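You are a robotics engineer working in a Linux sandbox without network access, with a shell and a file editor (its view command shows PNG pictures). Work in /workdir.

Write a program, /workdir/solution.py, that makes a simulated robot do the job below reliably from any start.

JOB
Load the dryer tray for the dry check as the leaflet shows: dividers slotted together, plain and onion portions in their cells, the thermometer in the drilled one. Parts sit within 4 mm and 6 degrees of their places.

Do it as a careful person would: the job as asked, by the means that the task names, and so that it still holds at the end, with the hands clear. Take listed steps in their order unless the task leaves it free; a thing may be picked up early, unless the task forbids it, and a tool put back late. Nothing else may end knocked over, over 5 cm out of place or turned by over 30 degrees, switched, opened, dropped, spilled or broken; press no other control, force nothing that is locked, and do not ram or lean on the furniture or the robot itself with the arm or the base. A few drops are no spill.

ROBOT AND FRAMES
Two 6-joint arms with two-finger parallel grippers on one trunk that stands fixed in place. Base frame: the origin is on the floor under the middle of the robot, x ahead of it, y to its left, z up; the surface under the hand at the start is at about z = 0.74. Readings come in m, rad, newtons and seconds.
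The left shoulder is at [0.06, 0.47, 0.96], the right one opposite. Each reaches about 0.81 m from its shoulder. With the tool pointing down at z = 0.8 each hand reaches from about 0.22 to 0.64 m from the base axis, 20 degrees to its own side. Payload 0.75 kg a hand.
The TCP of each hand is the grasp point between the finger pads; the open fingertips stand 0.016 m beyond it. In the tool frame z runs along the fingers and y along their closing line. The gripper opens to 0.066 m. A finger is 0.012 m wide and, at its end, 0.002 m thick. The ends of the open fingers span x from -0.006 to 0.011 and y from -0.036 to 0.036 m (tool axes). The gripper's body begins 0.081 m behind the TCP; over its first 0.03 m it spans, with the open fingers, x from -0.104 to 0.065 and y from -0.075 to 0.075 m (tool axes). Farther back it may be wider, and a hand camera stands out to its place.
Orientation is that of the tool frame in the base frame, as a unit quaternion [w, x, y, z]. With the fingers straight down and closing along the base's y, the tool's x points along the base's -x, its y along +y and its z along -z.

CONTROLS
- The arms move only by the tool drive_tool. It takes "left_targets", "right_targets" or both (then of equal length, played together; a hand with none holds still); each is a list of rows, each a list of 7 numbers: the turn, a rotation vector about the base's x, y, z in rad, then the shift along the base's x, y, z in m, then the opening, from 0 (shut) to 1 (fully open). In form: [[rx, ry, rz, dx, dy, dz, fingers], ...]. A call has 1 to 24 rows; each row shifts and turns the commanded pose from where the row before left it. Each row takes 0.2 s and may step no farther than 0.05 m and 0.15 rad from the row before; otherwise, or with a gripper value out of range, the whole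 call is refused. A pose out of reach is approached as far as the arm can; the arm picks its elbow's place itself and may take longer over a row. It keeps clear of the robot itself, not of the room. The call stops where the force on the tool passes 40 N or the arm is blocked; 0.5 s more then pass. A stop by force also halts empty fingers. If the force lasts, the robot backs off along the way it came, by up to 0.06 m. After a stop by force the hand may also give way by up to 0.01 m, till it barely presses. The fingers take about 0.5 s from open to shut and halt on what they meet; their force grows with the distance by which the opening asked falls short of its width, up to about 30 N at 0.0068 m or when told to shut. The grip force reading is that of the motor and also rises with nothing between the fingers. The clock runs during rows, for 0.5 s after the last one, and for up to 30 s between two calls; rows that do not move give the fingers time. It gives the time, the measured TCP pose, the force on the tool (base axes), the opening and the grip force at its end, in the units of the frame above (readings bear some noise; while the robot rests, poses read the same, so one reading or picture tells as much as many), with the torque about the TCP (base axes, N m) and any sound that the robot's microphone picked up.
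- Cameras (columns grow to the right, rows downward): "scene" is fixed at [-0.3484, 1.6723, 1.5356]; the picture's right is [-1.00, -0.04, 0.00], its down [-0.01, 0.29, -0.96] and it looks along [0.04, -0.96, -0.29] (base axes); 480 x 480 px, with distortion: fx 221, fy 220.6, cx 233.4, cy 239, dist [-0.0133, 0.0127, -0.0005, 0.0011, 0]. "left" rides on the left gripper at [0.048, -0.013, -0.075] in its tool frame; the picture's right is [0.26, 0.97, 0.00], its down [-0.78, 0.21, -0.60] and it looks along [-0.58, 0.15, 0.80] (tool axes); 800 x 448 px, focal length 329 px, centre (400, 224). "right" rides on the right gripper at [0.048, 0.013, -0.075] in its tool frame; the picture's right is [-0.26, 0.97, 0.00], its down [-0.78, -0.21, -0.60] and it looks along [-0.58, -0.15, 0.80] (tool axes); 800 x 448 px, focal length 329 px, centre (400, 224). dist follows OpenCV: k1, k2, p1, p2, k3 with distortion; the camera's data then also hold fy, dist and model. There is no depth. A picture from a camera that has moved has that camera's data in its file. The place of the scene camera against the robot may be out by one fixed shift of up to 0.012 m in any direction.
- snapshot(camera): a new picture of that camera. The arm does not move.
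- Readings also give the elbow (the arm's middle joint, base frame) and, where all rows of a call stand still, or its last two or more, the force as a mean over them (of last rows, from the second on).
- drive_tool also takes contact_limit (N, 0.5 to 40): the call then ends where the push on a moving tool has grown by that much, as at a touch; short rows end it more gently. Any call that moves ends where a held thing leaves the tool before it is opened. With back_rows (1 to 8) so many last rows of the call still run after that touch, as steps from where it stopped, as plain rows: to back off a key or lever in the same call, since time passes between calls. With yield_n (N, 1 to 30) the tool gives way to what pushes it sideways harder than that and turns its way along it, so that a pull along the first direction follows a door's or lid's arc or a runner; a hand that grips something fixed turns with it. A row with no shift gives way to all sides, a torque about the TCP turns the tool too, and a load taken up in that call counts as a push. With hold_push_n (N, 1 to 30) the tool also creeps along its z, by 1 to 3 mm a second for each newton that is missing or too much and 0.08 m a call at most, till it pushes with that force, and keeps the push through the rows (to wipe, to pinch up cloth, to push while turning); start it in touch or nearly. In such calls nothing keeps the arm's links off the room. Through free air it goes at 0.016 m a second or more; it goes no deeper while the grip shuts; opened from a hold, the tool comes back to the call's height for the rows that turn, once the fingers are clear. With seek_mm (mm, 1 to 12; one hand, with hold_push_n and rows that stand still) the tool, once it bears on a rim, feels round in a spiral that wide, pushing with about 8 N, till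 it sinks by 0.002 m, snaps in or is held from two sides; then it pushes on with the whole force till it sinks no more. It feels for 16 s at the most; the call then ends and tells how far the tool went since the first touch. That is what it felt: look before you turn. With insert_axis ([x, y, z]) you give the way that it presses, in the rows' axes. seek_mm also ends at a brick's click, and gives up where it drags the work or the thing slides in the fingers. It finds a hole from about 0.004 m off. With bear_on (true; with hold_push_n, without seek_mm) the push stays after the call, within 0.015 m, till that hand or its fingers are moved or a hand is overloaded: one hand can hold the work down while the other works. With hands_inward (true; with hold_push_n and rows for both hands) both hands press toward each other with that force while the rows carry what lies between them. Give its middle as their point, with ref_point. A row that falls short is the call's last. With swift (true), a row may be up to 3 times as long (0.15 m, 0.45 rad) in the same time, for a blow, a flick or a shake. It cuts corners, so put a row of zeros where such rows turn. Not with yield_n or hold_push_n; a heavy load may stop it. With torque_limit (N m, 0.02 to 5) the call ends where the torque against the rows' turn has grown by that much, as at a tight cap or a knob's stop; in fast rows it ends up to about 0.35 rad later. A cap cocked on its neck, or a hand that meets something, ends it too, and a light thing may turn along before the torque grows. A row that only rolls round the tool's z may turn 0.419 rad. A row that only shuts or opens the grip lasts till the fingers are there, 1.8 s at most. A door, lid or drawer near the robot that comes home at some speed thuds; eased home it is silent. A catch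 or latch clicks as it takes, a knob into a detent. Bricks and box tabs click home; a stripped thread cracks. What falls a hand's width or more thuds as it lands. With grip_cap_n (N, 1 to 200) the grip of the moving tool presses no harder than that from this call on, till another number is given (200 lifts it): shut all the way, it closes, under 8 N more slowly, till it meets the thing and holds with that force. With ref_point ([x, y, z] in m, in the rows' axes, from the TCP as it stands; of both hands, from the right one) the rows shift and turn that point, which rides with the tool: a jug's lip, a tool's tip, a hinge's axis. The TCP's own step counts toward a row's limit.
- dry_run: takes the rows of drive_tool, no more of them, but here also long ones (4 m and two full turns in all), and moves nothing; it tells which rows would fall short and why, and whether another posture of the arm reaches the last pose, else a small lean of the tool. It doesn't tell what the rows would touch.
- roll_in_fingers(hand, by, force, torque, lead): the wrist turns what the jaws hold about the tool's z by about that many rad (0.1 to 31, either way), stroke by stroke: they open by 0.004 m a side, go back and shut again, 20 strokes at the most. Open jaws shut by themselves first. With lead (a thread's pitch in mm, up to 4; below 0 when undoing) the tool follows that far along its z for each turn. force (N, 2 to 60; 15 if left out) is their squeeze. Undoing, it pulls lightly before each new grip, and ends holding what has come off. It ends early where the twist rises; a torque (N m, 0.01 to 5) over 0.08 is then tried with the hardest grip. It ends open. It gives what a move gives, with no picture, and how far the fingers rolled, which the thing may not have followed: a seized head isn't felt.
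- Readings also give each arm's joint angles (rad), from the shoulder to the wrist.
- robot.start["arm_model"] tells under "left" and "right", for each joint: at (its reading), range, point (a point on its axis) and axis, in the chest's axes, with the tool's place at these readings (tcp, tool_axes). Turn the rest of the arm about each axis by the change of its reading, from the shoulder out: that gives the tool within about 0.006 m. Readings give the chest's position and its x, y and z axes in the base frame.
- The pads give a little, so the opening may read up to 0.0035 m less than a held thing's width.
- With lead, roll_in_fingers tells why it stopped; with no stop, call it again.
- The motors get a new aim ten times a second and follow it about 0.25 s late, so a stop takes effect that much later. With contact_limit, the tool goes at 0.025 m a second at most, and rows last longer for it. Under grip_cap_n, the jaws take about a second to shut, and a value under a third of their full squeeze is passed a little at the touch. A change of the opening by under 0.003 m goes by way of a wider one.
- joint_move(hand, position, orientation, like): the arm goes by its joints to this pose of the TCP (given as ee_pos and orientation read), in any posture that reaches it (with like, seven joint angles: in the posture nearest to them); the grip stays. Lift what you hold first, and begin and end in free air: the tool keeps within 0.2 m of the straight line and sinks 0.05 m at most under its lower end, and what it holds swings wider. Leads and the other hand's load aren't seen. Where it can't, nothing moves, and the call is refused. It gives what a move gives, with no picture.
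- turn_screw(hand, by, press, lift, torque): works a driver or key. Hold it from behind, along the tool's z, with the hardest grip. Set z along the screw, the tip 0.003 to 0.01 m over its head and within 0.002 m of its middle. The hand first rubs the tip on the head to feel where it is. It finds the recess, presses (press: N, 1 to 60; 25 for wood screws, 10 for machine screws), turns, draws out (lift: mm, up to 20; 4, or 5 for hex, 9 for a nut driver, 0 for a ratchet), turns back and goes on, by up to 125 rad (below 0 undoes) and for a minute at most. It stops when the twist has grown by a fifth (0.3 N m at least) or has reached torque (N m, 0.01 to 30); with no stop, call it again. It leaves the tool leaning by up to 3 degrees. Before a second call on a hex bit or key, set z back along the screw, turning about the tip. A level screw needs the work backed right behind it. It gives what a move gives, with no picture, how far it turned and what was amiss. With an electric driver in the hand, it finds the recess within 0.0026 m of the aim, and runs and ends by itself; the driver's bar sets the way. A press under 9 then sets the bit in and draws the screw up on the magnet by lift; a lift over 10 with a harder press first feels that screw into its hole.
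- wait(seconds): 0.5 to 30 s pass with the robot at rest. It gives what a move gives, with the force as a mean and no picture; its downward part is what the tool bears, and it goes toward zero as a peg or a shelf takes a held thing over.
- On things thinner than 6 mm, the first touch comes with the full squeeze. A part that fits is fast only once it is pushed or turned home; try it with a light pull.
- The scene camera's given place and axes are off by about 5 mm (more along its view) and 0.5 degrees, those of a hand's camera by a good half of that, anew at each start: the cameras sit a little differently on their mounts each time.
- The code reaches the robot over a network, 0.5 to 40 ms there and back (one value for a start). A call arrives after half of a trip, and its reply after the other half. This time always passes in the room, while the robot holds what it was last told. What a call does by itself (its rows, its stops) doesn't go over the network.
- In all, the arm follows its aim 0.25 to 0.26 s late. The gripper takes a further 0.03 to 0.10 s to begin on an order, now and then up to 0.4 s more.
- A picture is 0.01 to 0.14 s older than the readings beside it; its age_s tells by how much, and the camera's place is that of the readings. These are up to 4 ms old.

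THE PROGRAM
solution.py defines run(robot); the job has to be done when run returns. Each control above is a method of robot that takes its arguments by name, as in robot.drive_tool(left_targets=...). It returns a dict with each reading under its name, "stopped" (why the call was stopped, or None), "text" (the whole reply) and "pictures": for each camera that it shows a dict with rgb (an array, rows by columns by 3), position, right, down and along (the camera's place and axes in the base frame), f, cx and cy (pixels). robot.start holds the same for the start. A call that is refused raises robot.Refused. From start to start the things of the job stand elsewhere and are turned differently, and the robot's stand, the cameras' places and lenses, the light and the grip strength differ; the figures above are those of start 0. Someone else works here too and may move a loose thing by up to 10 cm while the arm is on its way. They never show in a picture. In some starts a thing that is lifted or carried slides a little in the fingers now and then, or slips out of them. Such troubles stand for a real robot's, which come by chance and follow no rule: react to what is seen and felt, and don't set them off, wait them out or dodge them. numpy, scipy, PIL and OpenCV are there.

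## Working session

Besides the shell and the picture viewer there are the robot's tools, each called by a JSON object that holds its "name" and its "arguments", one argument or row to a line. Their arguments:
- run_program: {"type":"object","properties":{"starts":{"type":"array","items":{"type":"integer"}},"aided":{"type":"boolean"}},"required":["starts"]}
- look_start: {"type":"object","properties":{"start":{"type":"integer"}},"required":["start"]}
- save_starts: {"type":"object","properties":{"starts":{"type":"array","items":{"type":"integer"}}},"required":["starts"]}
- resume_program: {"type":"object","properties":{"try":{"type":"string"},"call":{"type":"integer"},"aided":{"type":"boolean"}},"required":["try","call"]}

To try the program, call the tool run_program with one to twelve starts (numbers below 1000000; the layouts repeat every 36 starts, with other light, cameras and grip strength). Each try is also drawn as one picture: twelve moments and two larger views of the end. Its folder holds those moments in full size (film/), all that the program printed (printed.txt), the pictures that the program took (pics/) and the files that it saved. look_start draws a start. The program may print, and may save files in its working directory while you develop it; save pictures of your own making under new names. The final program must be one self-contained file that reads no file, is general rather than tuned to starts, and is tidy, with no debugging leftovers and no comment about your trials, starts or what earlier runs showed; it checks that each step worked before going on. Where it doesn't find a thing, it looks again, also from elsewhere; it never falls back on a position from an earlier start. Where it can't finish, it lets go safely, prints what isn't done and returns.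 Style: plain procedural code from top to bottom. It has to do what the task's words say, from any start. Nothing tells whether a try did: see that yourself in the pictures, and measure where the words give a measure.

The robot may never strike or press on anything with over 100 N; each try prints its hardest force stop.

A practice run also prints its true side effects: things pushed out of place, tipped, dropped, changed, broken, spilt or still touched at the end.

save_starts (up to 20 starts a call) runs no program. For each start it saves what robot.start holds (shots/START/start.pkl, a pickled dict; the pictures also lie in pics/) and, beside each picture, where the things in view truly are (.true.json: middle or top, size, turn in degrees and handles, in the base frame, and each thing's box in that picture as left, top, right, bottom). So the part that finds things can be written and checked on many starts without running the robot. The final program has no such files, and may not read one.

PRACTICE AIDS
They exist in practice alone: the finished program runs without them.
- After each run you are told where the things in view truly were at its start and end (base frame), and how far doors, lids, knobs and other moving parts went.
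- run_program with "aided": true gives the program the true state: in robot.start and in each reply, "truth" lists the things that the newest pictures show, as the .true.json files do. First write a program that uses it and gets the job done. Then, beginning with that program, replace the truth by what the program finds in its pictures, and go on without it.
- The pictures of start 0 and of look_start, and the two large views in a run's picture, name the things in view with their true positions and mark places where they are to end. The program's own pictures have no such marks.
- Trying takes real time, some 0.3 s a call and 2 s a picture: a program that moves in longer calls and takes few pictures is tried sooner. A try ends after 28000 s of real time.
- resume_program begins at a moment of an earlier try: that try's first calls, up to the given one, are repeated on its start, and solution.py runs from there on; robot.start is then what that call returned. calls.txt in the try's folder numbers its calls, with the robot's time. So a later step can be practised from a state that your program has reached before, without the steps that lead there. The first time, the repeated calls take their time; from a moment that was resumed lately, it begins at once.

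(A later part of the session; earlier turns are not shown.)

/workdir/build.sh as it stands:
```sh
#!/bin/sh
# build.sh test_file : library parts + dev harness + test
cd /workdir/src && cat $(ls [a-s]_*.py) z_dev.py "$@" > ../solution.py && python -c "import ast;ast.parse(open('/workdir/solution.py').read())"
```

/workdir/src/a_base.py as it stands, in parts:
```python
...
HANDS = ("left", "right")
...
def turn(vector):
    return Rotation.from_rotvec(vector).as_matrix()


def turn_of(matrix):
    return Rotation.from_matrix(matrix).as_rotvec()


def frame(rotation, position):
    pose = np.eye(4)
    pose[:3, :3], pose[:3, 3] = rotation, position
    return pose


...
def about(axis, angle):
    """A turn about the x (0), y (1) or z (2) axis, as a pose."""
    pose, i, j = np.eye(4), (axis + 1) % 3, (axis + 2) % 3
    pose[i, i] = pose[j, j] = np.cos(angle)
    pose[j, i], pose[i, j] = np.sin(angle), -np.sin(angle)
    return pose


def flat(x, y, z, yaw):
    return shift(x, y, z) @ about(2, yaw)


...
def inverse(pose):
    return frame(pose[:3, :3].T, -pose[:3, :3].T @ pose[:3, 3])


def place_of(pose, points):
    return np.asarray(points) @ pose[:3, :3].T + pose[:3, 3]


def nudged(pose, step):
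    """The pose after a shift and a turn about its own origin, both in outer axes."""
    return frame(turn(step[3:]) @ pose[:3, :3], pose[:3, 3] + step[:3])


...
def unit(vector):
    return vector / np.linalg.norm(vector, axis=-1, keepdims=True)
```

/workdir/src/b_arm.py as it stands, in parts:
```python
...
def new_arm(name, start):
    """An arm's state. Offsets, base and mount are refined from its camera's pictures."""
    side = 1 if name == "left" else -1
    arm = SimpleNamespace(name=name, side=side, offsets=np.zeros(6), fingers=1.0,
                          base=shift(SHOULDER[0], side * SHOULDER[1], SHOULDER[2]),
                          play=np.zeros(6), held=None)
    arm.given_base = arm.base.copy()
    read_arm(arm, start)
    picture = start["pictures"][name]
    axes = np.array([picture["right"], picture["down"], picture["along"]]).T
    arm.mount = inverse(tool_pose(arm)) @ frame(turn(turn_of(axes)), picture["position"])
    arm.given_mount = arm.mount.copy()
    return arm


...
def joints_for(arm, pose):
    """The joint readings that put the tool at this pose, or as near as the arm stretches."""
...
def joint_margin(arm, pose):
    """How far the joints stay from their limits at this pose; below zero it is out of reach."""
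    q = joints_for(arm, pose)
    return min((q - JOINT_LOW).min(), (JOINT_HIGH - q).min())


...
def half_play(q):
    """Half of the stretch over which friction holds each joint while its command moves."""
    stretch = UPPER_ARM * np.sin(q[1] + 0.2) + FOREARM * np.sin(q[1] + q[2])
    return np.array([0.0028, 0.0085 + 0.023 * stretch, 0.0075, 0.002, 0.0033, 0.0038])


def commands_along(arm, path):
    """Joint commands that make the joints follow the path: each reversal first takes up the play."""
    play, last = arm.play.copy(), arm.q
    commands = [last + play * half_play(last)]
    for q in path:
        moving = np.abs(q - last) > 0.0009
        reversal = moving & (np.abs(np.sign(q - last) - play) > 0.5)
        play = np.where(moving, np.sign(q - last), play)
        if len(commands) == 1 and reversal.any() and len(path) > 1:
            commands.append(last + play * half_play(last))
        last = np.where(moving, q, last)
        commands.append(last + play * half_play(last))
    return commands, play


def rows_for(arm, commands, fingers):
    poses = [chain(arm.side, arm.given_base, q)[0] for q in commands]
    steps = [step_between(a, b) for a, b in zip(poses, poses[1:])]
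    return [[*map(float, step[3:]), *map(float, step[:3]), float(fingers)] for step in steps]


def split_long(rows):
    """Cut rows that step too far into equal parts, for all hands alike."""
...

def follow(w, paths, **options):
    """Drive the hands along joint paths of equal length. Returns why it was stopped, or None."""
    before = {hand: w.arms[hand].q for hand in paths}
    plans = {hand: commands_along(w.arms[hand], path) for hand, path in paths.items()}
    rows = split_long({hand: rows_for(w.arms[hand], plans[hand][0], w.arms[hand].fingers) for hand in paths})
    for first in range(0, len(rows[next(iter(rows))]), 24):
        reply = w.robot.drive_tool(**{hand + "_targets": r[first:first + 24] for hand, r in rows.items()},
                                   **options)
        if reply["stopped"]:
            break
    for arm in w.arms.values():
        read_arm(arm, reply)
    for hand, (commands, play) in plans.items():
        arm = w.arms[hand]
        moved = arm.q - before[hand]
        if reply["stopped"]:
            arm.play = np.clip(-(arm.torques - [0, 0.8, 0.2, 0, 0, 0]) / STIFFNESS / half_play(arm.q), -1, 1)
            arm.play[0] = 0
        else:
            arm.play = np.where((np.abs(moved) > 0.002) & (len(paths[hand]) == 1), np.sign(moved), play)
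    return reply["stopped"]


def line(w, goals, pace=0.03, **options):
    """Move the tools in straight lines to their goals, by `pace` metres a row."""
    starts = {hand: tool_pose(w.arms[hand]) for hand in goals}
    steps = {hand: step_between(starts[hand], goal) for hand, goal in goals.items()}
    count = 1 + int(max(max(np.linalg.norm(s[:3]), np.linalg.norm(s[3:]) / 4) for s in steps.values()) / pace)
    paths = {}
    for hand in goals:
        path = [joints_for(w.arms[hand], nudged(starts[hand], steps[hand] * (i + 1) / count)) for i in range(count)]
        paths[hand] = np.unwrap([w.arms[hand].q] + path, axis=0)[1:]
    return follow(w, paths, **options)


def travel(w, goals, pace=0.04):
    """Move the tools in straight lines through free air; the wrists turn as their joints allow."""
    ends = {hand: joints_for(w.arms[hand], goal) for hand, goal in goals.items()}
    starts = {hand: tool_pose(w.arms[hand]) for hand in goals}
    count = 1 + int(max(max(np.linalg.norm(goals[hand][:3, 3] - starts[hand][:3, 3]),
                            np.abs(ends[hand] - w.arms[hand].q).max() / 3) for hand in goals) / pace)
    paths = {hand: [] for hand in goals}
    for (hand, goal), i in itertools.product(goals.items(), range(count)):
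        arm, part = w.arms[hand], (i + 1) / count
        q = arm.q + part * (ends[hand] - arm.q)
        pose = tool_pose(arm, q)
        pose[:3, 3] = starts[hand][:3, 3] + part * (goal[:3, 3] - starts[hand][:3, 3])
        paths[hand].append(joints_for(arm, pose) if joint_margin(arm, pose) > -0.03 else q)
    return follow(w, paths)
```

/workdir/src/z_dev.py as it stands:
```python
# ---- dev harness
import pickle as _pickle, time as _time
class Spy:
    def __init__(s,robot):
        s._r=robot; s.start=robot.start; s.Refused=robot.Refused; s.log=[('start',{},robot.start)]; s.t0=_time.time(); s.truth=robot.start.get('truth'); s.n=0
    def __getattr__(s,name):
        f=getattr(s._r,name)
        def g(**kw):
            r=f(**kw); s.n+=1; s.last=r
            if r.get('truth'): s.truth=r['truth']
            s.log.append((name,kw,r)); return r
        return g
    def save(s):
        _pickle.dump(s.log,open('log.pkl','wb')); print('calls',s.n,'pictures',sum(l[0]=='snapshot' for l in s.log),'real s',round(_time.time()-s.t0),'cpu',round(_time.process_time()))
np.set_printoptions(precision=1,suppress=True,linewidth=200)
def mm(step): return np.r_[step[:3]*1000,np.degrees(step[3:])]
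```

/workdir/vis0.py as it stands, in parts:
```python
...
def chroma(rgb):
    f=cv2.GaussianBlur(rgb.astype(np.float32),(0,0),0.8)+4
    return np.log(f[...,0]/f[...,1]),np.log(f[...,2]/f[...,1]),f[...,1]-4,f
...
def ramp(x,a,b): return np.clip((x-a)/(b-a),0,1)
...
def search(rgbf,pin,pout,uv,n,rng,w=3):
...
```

View /workdir/v/m.png

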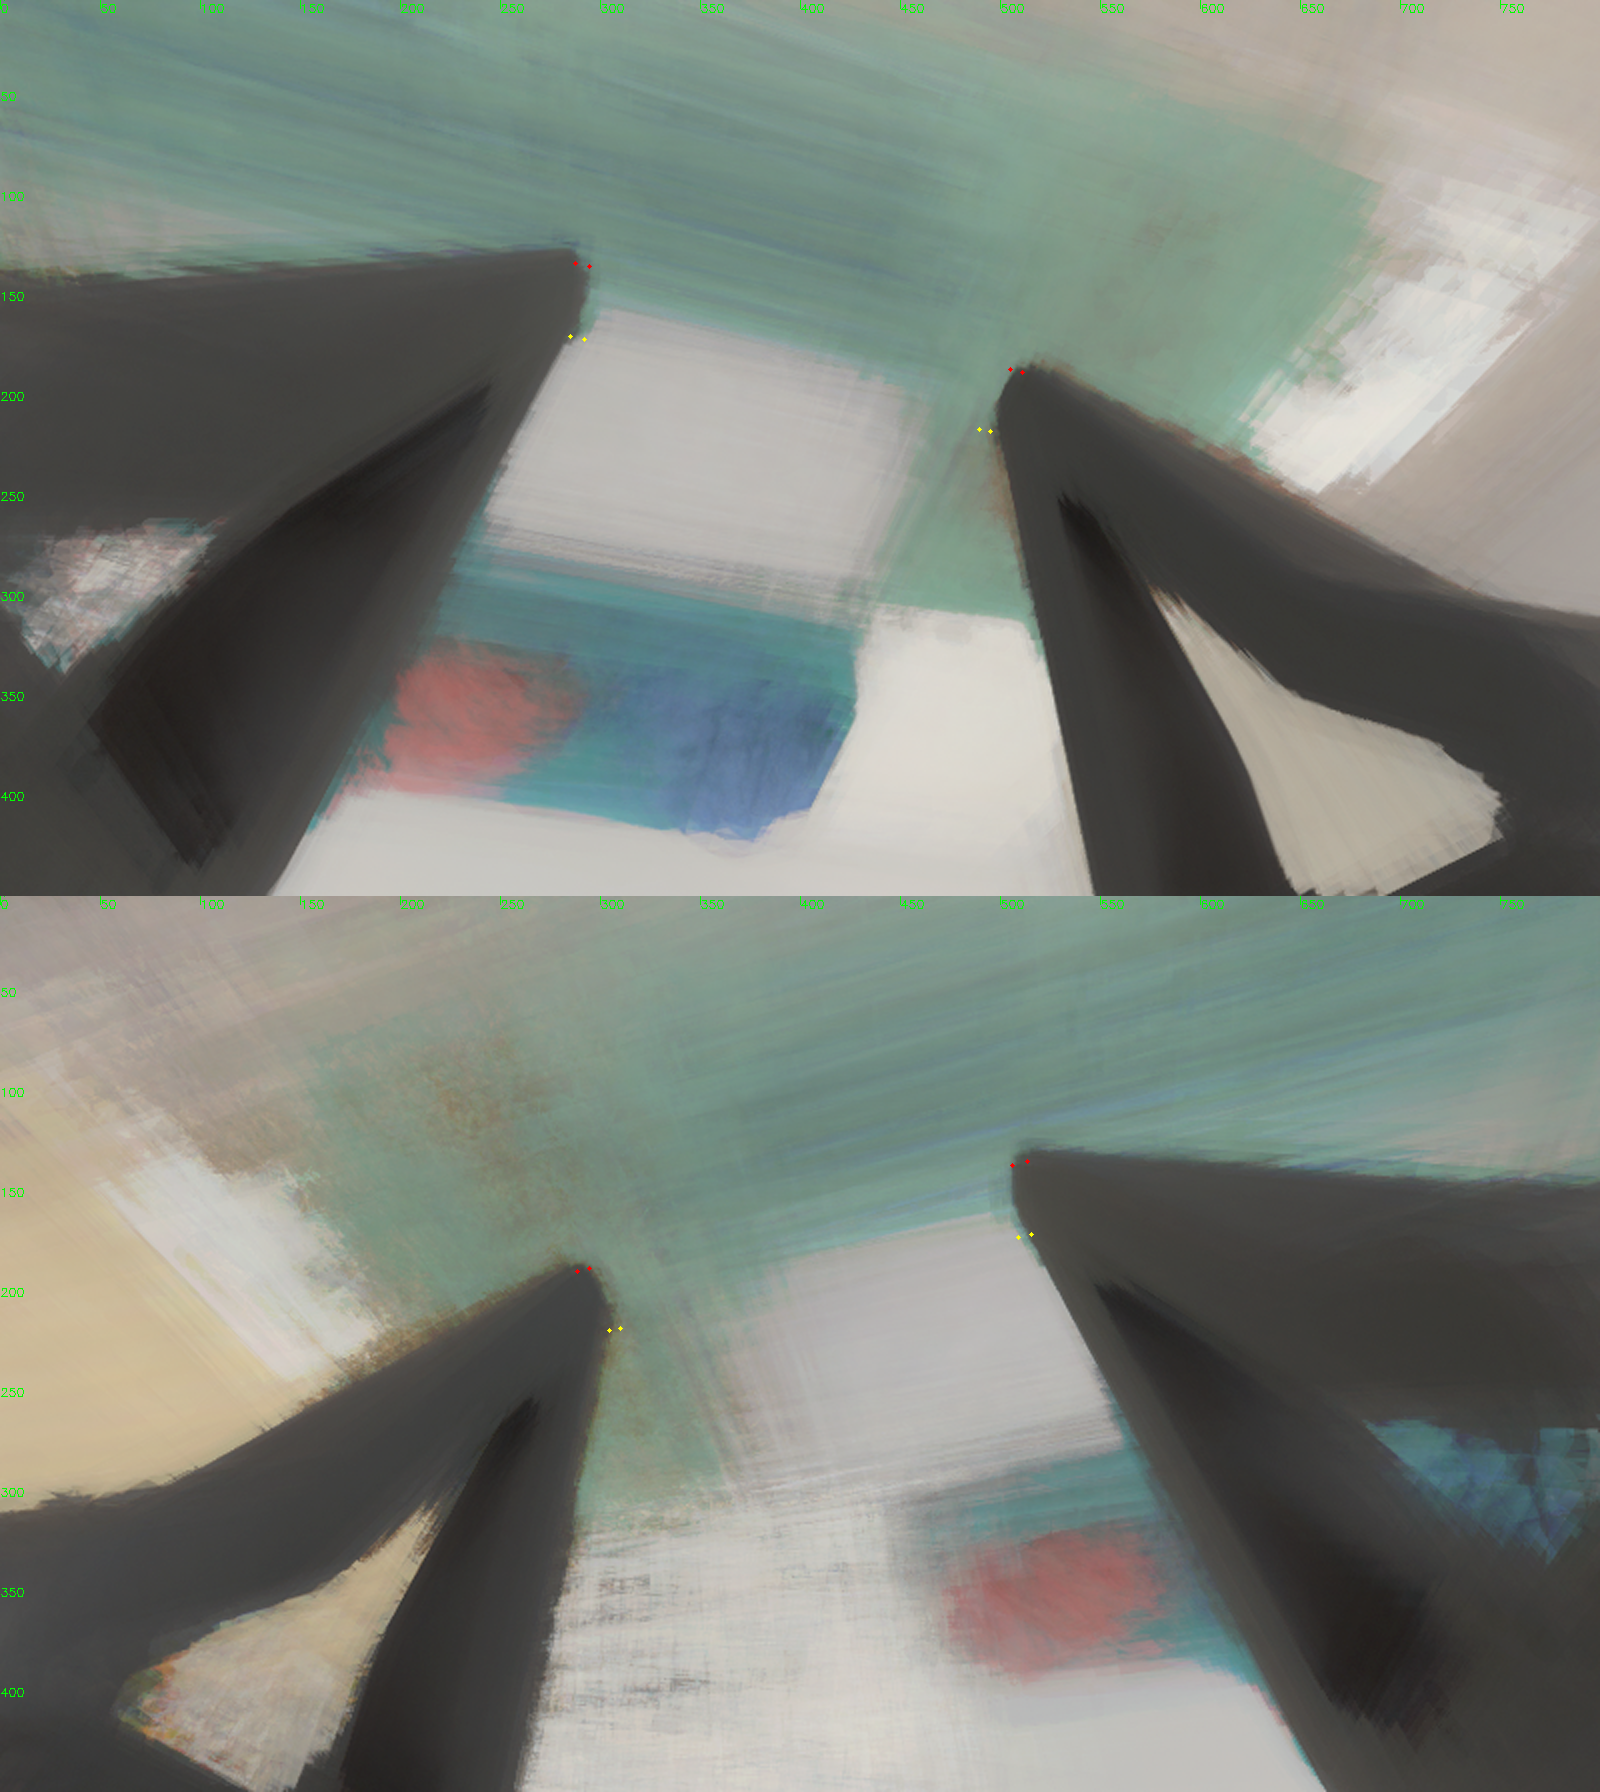

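```bash
cd /workdir && cat > fg2.py <<'EOF'
import numpy as np,cv2
out=[]
for f in('036','040'):
    im=cv2.imread(f'runs/006_start3/pics/{f}_right.png');im=(255*(im/255)**0.55).astype(np.uint8)
    big=cv2.resize(im,None,fx=2,fy=2,interpolation=cv2.INTER_CUBIC)
    for x in range(0,800,50): cv2.putText(big,str(x),(x*2,12),0,.4,(0,255,0));cv2.line(big,(x*2,0),(x*2,8),(0,255,0))
    for y in range(0,448,50): cv2.putText(big,str(y),(0,y*2),0,.4,(0,255,0))
    out.append(big)
cv2.imwrite('v/m.png',np.vstack(out))
EOF
python fg2.py; python - <<'EOF'
import pickle
L=pickle.load(open('/workdir/runs/006_start3/log.pkl','rb'))
print([e['r']['right_grip_width'] for e in L if e['kind']=='snap'])
EOF
```

```text
[0.0658, 0.0658, 0.0658, 0.0658, 0.0658, 0.0658, 0.0658, 0.0658, 0.0658, 0.0658, 0.0658, 0.0658, 0.0658, 0.0658, 0.0658, 0.0658, 0.0658, 0.0, 0.0, 0.0, 0.0, 0.0, 0.0, 0.0]
```

View /workdir/v/m.png

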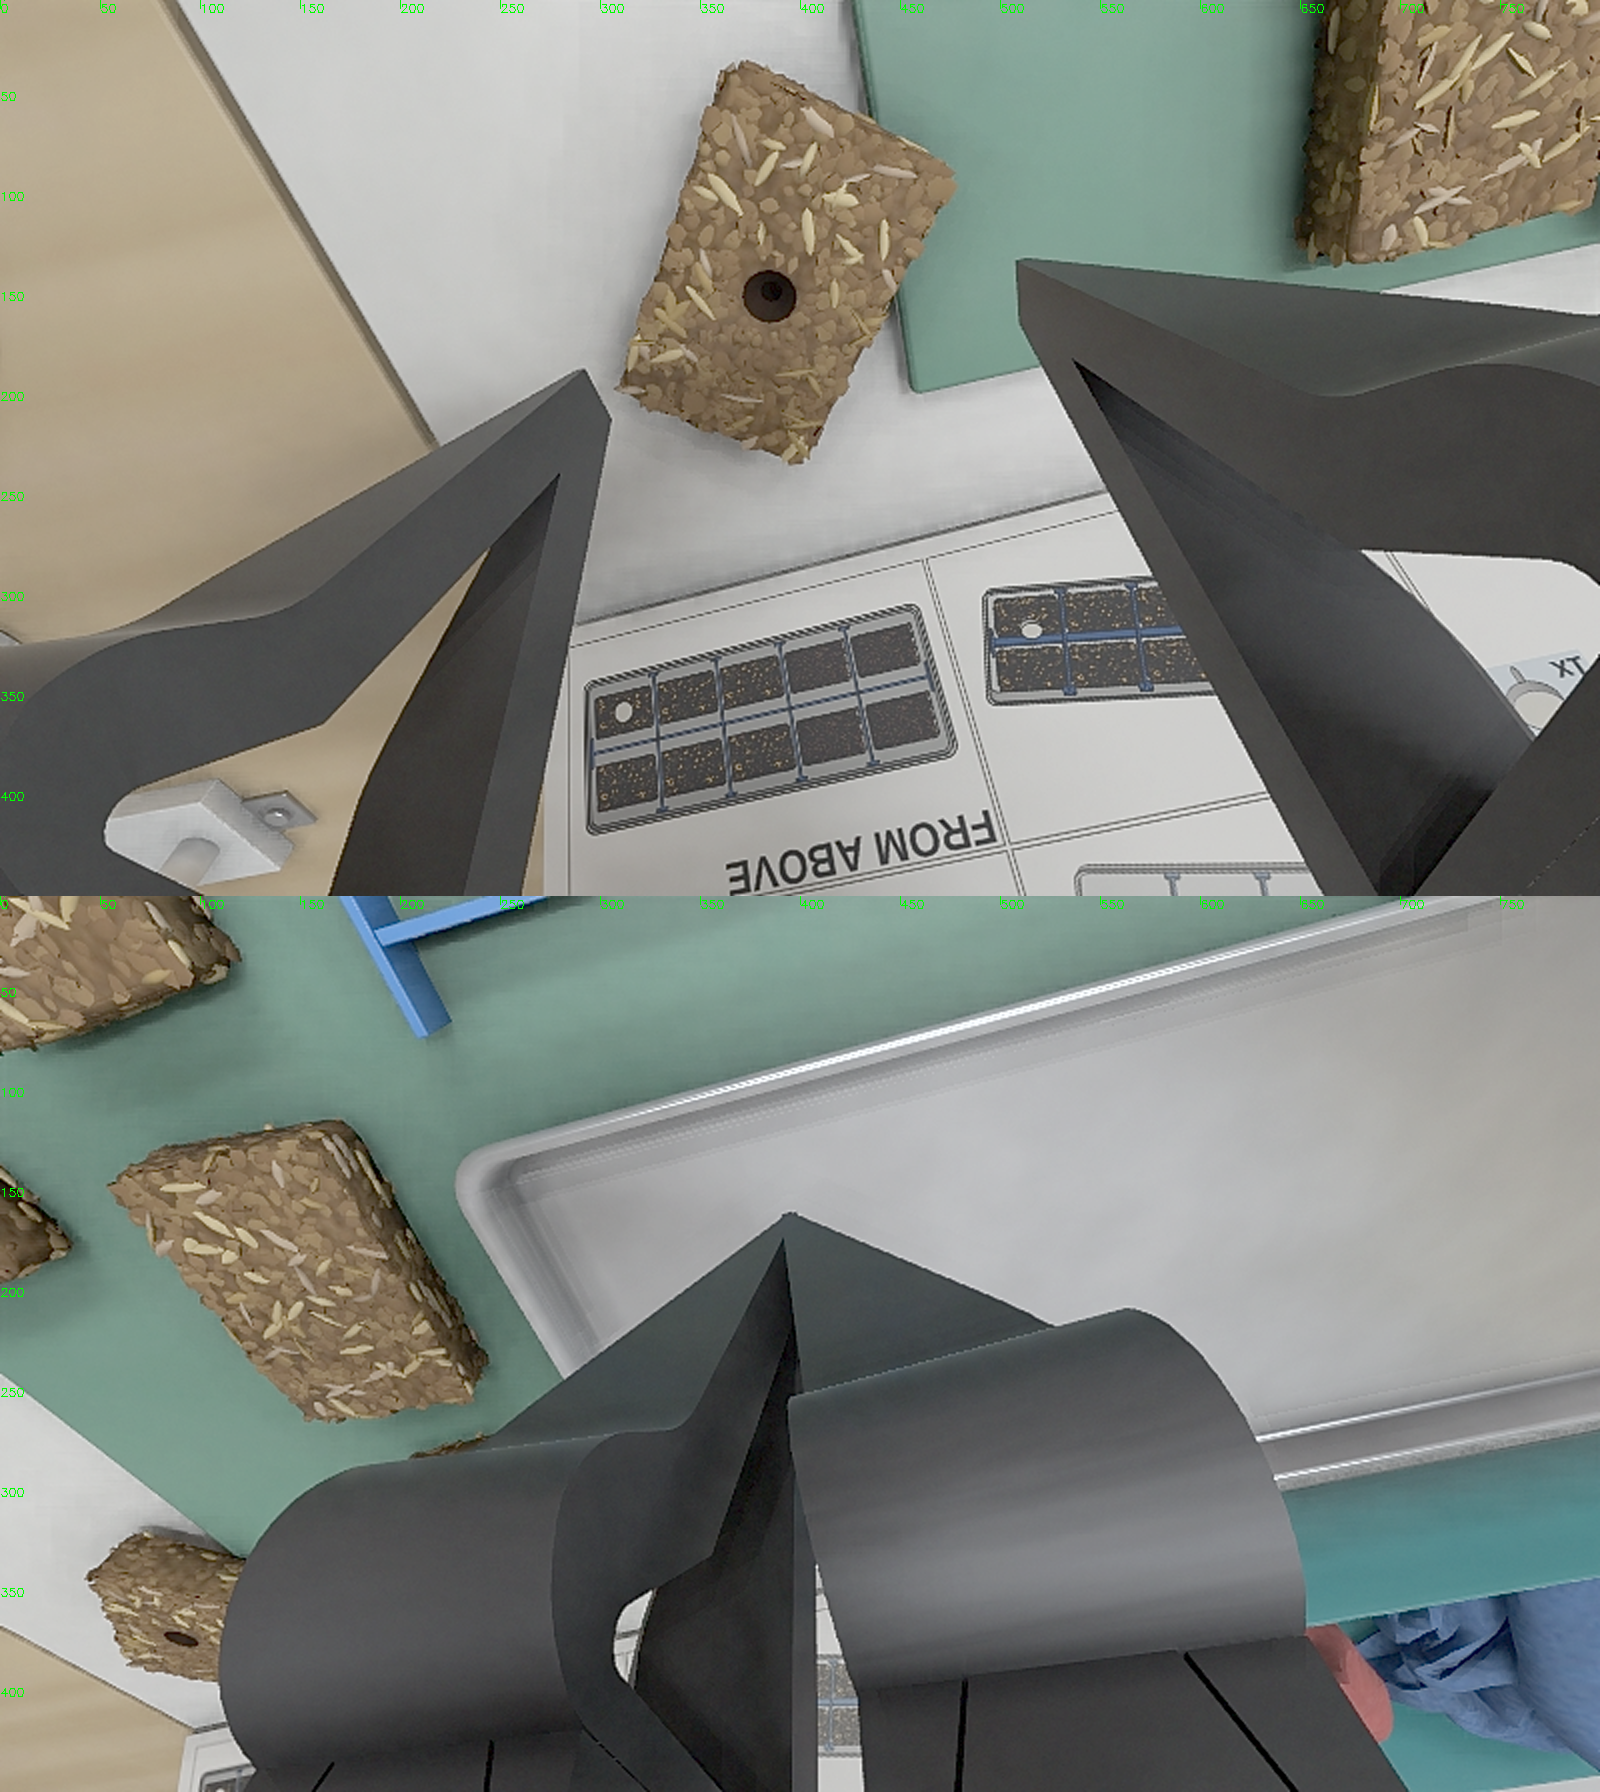

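```bash
cd /workdir && cat > fg3.py <<'EOF'
import pickle,numpy as np,cv2,solution as S
from vis0 import search,ramp
from scipy.optimize import least_squares
np.set_printoptions(precision=2,suppress=True,linewidth=200)
# picture lines for the right camera (mirror for left): (finger sign, edge, p0, p1, outward side)
LINES=[(-1,0,(283,191),(110,284)),(1,0,(522,130),(740,141)),(-1,1,(303,222),(265,430)),(1,1,(518,175),(650,430)),(-1,2,(294,191),(303,206)),(1,2,(506,136),(507,156))]
pics=[]
for s in range(38):
    st=pickle.load(open(f'shots/{s}/start.pkl','rb'))
    for h in S.HANDS: pics.append((h,st['pictures'][h]['rgb'],st[h+'_grip_width']))
R=np.array([[-.2568,-.7754,-.5768],[.9665,-.206,-.1535],[0,-.597,.8022]]);M0=S.frame(S.turn(S.turn_of(R)),[.048,.0129,-.075])
data=[]
for h,rgb,wd in pics:
    if h=='left': rgb=np.ascontiguousarray(rgb[:,::-1])
    f=rgb.astype(np.float32);mx=cv2.GaussianBlur(f,(0,0),.8).max(2);dark=ramp(-mx,-72,-55);pts=[]
    for sg,e,a,b in LINES:
        a=np.array(a,float);b=np.array(b,float);t=np.linspace(0,1,40 if e<2 else 6)[:,None]
        if e==2:
            la=[p for p in pts if p[0]==sg]
            if len(la)<2: continue
            ca,cb=[np.polyfit(p[2][:,k],p[2][:,1-k],1) for p,k in zip(la,(0,1))]
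            ya=np.polyval(ca,a[0]);xb=np.polyval(cb,b[1]);a=np.array([a[0],ya+6+2*(sg<0)]);b=np.array([b[0],a[1]+14]);
        uv=a+t*(b-a);n=S.unit(np.array([[b[1]-a[1],a[0]-b[0]]]))[0]
        inside=np.array([270,225.]) if sg<0 else np.array([545,170.])
        if n@(inside-a)>0: n=-n
        n=np.tile(n,(len(uv),1));d,q=search(f,dark,1-dark,uv,n,16 if e<2 else 14);ok=q>.55
        if ok.sum()<(12 if e<2 else 4): continue
        P=uv[ok]+d[ok,None]*n[ok];tt=t[ok,0];dd=d[ok]
        best=max(((np.abs(dd-np.polyval(np.polyfit(tt[[i,j]],dd[[i,j]],1),tt))<.7) for i in range(len(dd)) for j in range(i+3,len(dd),3)),key=np.sum)
        if best.sum()>=(10 if e<2 else 4) and e<2: pts.append((sg,e,P[best]))
    data.append((wd,pts,h))
def model(x): return [np.array([[x[0],x[1],.016],[x[2],x[3],-.02]]),np.array([[x[4],x[5],.016],[x[6],x[5],-.03]])]
def res1(x,m,wd,pts,h,cx):
    C=S.nudged(M0,m);o=[];E=model(x)
    for sg,e,P in pts:
        X=S.place_of(S.inverse(C),(E[e]+[0,wd/2,0])*[1,sg,1]);l=np.cross(X[0],X[1]);l/=np.linalg.norm(l[:2])
        o.append((np.c_[P-[cx if h=='right' else 799-cx,224-(400-cx)],np.full(len(P),329.3)]@l)[[0,len(P)//2,-1]]/0.3)
    return np.concatenate(o+[m/([.002]*3+[.004]*3)])
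for cx in(400,399.5):
  x=np.array([.006,.001,.016,.02,-.005,0,-.007]);ms=np.zeros((len(data),6))
  from scipy.sparse import lil_matrix
  f=lambda z:np.concatenate([res1(z[:7],m,*d,cx) for m,d in zip(z[7:].reshape(-1,6),data)])
  z=np.r_[x,ms.ravel()];sp=lil_matrix((len(f(z)),len(z)));sp[:,:7]=1;k=0
  for i,d in enumerate(data): n=len(res1(x,ms[0],*d,cx));sp[k:k+n,7+6*i:13+6*i]=1;k+=n
  o=least_squares(f,z,jac_sparsity=sp,x_scale=1e-3,loss='soft_l1',max_nfev=40);ms=o.x[7:].reshape(-1,6)
  print(cx,o.x[:7]*1000,o.cost,np.median(abs(o.fun)),'\n',ms[0::2].mean(0)*1000,ms[1::2].mean(0)*1000,ms.std(0)*1000,ms[6:8]*1000)
print(np.bincount([len(d[1]) for d in data]))
EOF
time python fg3.py
```

```text
400 [  7.69   4.64  17.31  12.07 -12.71   5.54 -20.24] 901.40284235389 0.4751019380462677 
 [ -0.43  -0.74   0.37 -27.7    0.22   2.53] [  0.32  -1.02  -0.66 -28.67  -0.56   1.07] [2.22 1.65 2.99 4.94 5.77 7.21] [[  1.39  -0.83   1.66 -27.32   4.73   5.69]
 [  1.03  -1.44   1.12 -32.65   0.02   2.13]]
399.5 [  7.55   4.57  17.21  12.04 -12.65   5.45 -20.14] 906.5706692457554 0.4779439894307858 
 [ -0.46  -0.72   0.39 -28.98   0.02   2.25] [  0.32  -1.08  -0.67 -27.72  -0.3    1.29] [2.23 1.66 2.99 5.   5.71 7.19] [[  1.36  -0.83   1.69 -28.72   4.33   5.23]
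 [  1.04  -1.5    1.11 -31.8    0.22   2.4 ]]
[ 0  3  9  5 59]
real	0m42.662s
user	0m42.287s
sys	0m0.336s
```

```bash
cd /workdir && cat > fg4.py <<'EOF'
import numpy as np,solution as S
from scipy.optimize import least_squares
np.set_printoptions(precision=2,suppress=True,linewidth=200)
R=np.array([[-.2568,-.7754,-.5768],[.9665,-.206,-.1535],[0,-.597,.8022]]);M0=S.frame(S.turn(S.turn_of(R)),[.048,.0129,-.075])
def pr(X,m=np.zeros(6)):
    P=S.place_of(S.inverse(S.nudged(M0,m)),X);return P[...,:2]/P[...,2:]*329.3+[400,224]
for name,obs in(('front inner',[(291.5,185),(508.3,130.5)]),('back inner',[(305.5,210.5),(510,161.5)])):
    f=lambda x:(pr([[x[0],-x[1],x[2]],[x[0],x[1],x[2]]])-obs).ravel()
    o=least_squares(f,[0,.033,.016],x_scale=1e-3);print(name,o.x*1000,o.fun,'closed',pr([o.x[0],0,o.x[2]]))
    f=lambda x:(pr([[x[0],x[1]-.033,x[2]],[x[0],x[1]+.033,x[2]]])-obs).ravel()
    o=least_squares(f,[0,.0,.016],x_scale=1e-3);print(name,o.x*1000,o.fun,'closed',pr(o.x))
EOF
python fg4.py; python - <<'EOF'
import cv2,numpy as np
a=cv2.imread('/workdir/runs/006_start3/pics/036_right.png');b=cv2.imread('/workdir/runs/006_start3/pics/040_right.png')
c=[(255*(x/255)**.5).astype(np.uint8) for x in(a[170:250,255:335],b[140:220,355:435],a[115:195,490:570])]
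cv2.imwrite('/workdir/v/m.png',cv2.resize(np.hstack(c),None,fx=6,fy=6,interpolation=cv2.INTER_NEAREST))
EOF
```

```text
front inner [ 6.3  33.9  16.42] [-0.17 -0.67  0.15  0.61] closed [394.21 159.11]
front inner [ 7.41  0.34 13.99] [-0.17 -0.67  0.15  0.61] closed [394.21 159.11]
back inner [-3.87 33.8  16.59] [-0.21 -0.91  0.19  0.83] closed [402.7  187.12]
back inner [-2.64  0.3  14.43] [-0.21 -0.91  0.19  0.83] closed [402.7  187.12]
```

View /workdir/v/m.png

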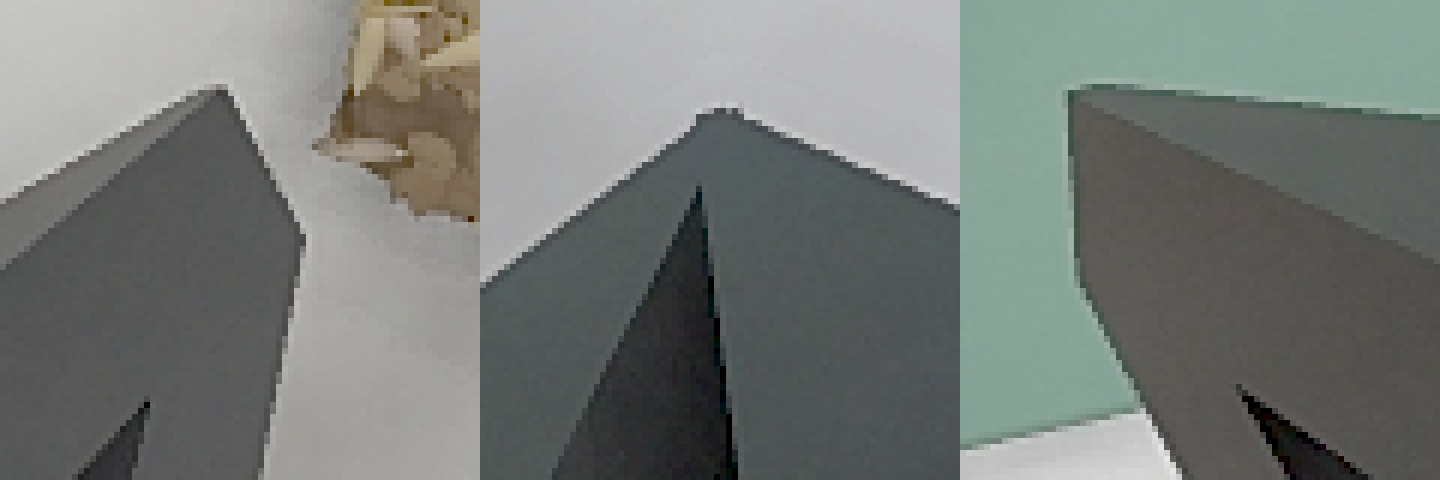

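```bash
cd /workdir && sed -i 's/\[x\[6\],x\[5\],-.03\]/[x[6],x[7],-.03]/; s/z\[:7\]/z[:8]/g; s/z\[7:\]/z[8:]/g; s/sp\[:,:7\]/sp[:,:8]/; s/7+6\*i:13+6\*i/8+6*i:14+6*i/; s/o.x\[7:\]/o.x[8:]/; s/o.x\[:7\]/o.x[:8]/; s/-.005,0,-.007\]/-.005,0,-.007,.002]/' fg3.py && time python fg3.py
```

```text
400 [  8.86  -0.27  16.35  14.47   1.81  -1.84 -14.5    2.64] 388.13671614153833 0.34462869820301756 
 [-0.43 -0.5   0.33  0.75  0.65  0.13] [ 0.23 -0.65 -0.45 -0.16 -0.54 -0.25] [2.29 1.49 2.53 2.79 2.58 2.72] [[ 1.55 -0.65  2.29  1.32 -0.56  3.04]
 [ 1.07 -1.07  1.57 -3.75 -3.11  0.86]]
399.5 [  8.84  -0.69  16.34  14.18   2.33  -2.15 -14.02   2.36] 381.7373276561535 0.34599898162763926 
 [-0.44 -0.49  0.34 -0.01  0.5   0.09] [ 0.27 -0.77 -0.47  0.65 -0.35 -0.11] [2.28 1.5  2.52 2.81 2.59 3.09] [[ 1.54 -0.67  2.32  0.53 -0.86  2.77]
 [ 1.1  -1.18  1.54 -2.94 -2.98  1.04]]
[ 0  3  9  5 59]
real	0m42.645s
user	0m42.619s
sys	0m0.172s
```

```bash
cd /workdir && cat > col1.py <<'EOF'
import pickle,numpy as np,cv2
from vis0 import chroma
np.set_printoptions(precision=2,suppress=True,linewidth=200)
rows=[];ims=[]
for s in range(38):
    st=pickle.load(open(f'shots/{s}/start.pkl','rb'))
    for h in('left','right'):
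        rgb=st['pictures'][h]['rgb'];u,v,g,f=chroma(rgb)
        m=(u<-0.22)&(u>-0.75)&(v<0.02)&(v>-0.4)&(g>50)
        fin=np.zeros(m.shape,bool);fin[160:200,100:220]=1
        if h=='right': fin=fin[:,::-1]
        white=(g>np.percentile(g,93))
        noise=np.median(np.abs(rgb[...,1].astype(float)-cv2.medianBlur(np.ascontiguousarray(rgb[...,1]),5))[m]);noise=np.std((rgb[...,1].astype(float)-cv2.GaussianBlur(rgb[...,1].astype(float),(0,0),2))[cv2.erode(m.astype(np.uint8),np.ones((11,11)))>0])
        rows.append([s,m.mean(),np.median(u[m]),np.median(v[m]),np.median(g[m]),np.median(g[fin]),np.median(u[white]),np.median(v[white]),np.median(g[white]),noise])
A=np.array(rows);print(np.percentile(A,[0,10,50,90,100],axis=0))
print('u,v board-white',np.percentile(A[:,2]-A[:,6],[0,50,100]),np.percentile(A[:,3]-A[:,7],[0,50,100]),'finger/board',np.percentile(A[:,5]/A[:,4],[0,50,100]))
for k in(2,3,4,9): print(k,[(int(A[i,0]),i%2) for i in(A[:,k].argmin(),A[:,k].argmax())])
L=pickle.load(open('runs/007_start3/log.pkl','rb'));o=[]
for e in L:
    if e['kind']=='snap' and e['h']=='left':
        u,v,g,f=chroma(e['pic']['rgb']);m=(u<-0.22)&(u>-0.75)&(v<0.02)&(v>-0.4)&(g>50);o.append([np.median(u[m]),np.median(v[m]),np.median(g[m]),np.median(g[160:200,100:220]),g.mean()])
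print(np.percentile(o,[0,10,50,90,100],axis=0))
EOF
python col1.py
```

```text
[[  0.     0.09  -0.56  -0.25  80.48  18.45  -0.17  -0.12 150.86   0.9 ]
 [  3.5    0.15  -0.39  -0.21  87.66  21.25  -0.02  -0.08 174.13   0.94]
 [ 18.5    0.21  -0.34  -0.17 101.21  26.92   0.02  -0.05 195.8    1.11]
 [ 33.5    0.25  -0.3   -0.12 121.67  33.37   0.06  -0.01 228.69   1.39]
 [ 37.     0.28  -0.25  -0.08 137.4   40.52   0.08   0.03 248.17   1.66]]
u,v board-white [-0.4  -0.36 -0.33] [-0.14 -0.12 -0.1 ] finger/board [0.21 0.26 0.36]
2 [(15, np.int64(1)), (30, np.int64(1))]
3 [(4, np.int64(0)), (24, np.int64(1))]
4 [(1, np.int64(0)), (17, np.int64(1))]
9 [(36, np.int64(0)), (13, np.int64(1))]
[[ -0.36  -0.19  82.42  17.1   61.  ]
 [ -0.35  -0.18  86.97  22.66  66.4 ]
 [ -0.33  -0.17  96.16  26.93  75.39]
 [ -0.31  -0.15 105.93  32.29  84.54]
 [ -0.29  -0.14 112.08  37.13  92.8 ]]
```

```bash
cd /workdir/src && python - <<'EOF'
s=open('b_arm.py').read()
s=s.replace('''def commands_along(arm, path):''','''def sag(q):
    """How far the joints rest from their commands, friction apart."""
    return np.array([0, 0.018 + half_play(q)[1], -0.017, 0, 0.002, 0])


def commands_along(arm, path):''')
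s=s.replace('''    commands = [last + play * half_play(last)]''','''    commands = [last + play * half_play(last) - sag(last)]''')
s=s.replace('''commands.append(last + play * half_play(last))''','''commands.append(last + play * half_play(last) - sag(last))''')
s=s.replace('''def follow(w, paths, **options):''','''def follow(w, paths, rest=1, **options):''')
s=s.replace('''    rows = split_long({hand: rows_for(w.arms[hand], plans[hand][0], w.arms[hand].fingers) for hand in paths})''','''    rows = split_long({hand: rows_for(w.arms[hand], commands + commands[-1:] * rest, w.arms[hand].fingers)
                       for hand, (commands, _) in plans.items()})''')
s=s.replace('''def travel(w, goals, pace=0.04):''','''def travel(w, goals, pace=0.04, **options):''').replace('''    return follow(w, paths)
''','''    return follow(w, paths, **options)
''')
s=s.replace('''    arm.given_mount = arm.mount.copy()
''','''    arm.given_mount = arm.mount.copy()
    arm.focal, arm.centre = picture["f"], np.array([picture["cx"], picture["cy"]]) - 0.5
''')
open('b_arm.py','w').write(s)
EOF
cat > t_survey.py <<'EOF'
SURVEY = [(0.30, 0.33, 0.98, 0, -5), (0.36, 0.54, 0.98, 0, -5), (0.55, 0.54, 0.96, 0, 0), (0.54, 0.33, 0.96, 0, 0),
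          (0.52, 0.40, 0.93, -100, -10), (0.45, 0.24, 0.87, -85, 20), (0.37, 0.15, 0.85, -15, 25), (0.47, 0.16, 0.92, 0, -10),
          (0.40, 0.14, 0.88, 85, -15), (0.42, 0.30, 0.94, 50, 10)]
def run(robot):
    robot=Spy(robot)
    w=SimpleNamespace(robot=robot,arms={h:new_arm(h,robot.start) for h in HANDS})
    for x,y,z,yaw,lean in SURVEY:
        goals={h:flat(x,y*a.side,z,np.radians(yaw)*a.side)@about(1,np.pi-np.radians(lean)) for h,a in w.arms.items()}
        s=travel(w,goals,rest=2)
        if s or 'reach' in robot.last['text']: print(x,y,s,robot.last['text'][-300:])
        for h in HANDS: robot.snapshot(camera=h)
    robot.save()
EOF
../build.sh t_survey.py; cd ..; python - <<'EOF'
import pickle,solution as S,numpy as np
st=pickle.load(open('shots/0/start.pkl','rb'));a=S.new_arm('left',st)
np.set_printoptions(precision=2)
for x,y,z,yaw,lean in S.SURVEY:
    G=S.flat(x,y,z,np.radians(yaw))@S.about(1,np.pi-np.radians(lean));print(S.joints_for(a,G),S.joint_margin(a,G),G[:3,2])
EOF
```

```text
[ 0.5  -0.18  2.04  0.04  1.36  0.49] 0.5596950188617429 [-0.09  0.   -1.  ]
[-0.22 -0.07  1.93 -0.02  1.37 -0.21] 0.6702301246688824 [-0.09  0.   -1.  ]
[-0.14  0.5   1.18  0.    1.46 -0.14] 0.6428571096385212 [ 0.  0. -1.]
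[ 0.28  0.52  1.15 -0.    1.47  0.28] 0.629615223971101 [ 0.  0. -1.]
[ 0.23  0.42  1.43 -0.18  1.31 -1.47] 0.7675242992218001 [ 0.03  0.17 -0.98]
[ 0.4   0.37  1.77  0.4   0.88 -1.32] 0.6288164288463048 [ 0.03 -0.34 -0.94]
[ 0.92  0.31  1.97 -0.5   0.56  1.05] 0.3123336445957773 [ 0.41 -0.11 -0.91]
[0.61 0.72 0.94 0.1  1.62 0.61] 0.4400848003970298 [-0.17  0.   -0.98]
[0.68 0.42 1.63 0.26 0.96 2.03] 0.7149580729382156 [-0.02 -0.26 -0.97]
[ 0.53  0.18  1.76 -0.19  1.18  1.47] 0.8358834691267241 [ 0.11  0.13 -0.98]
```

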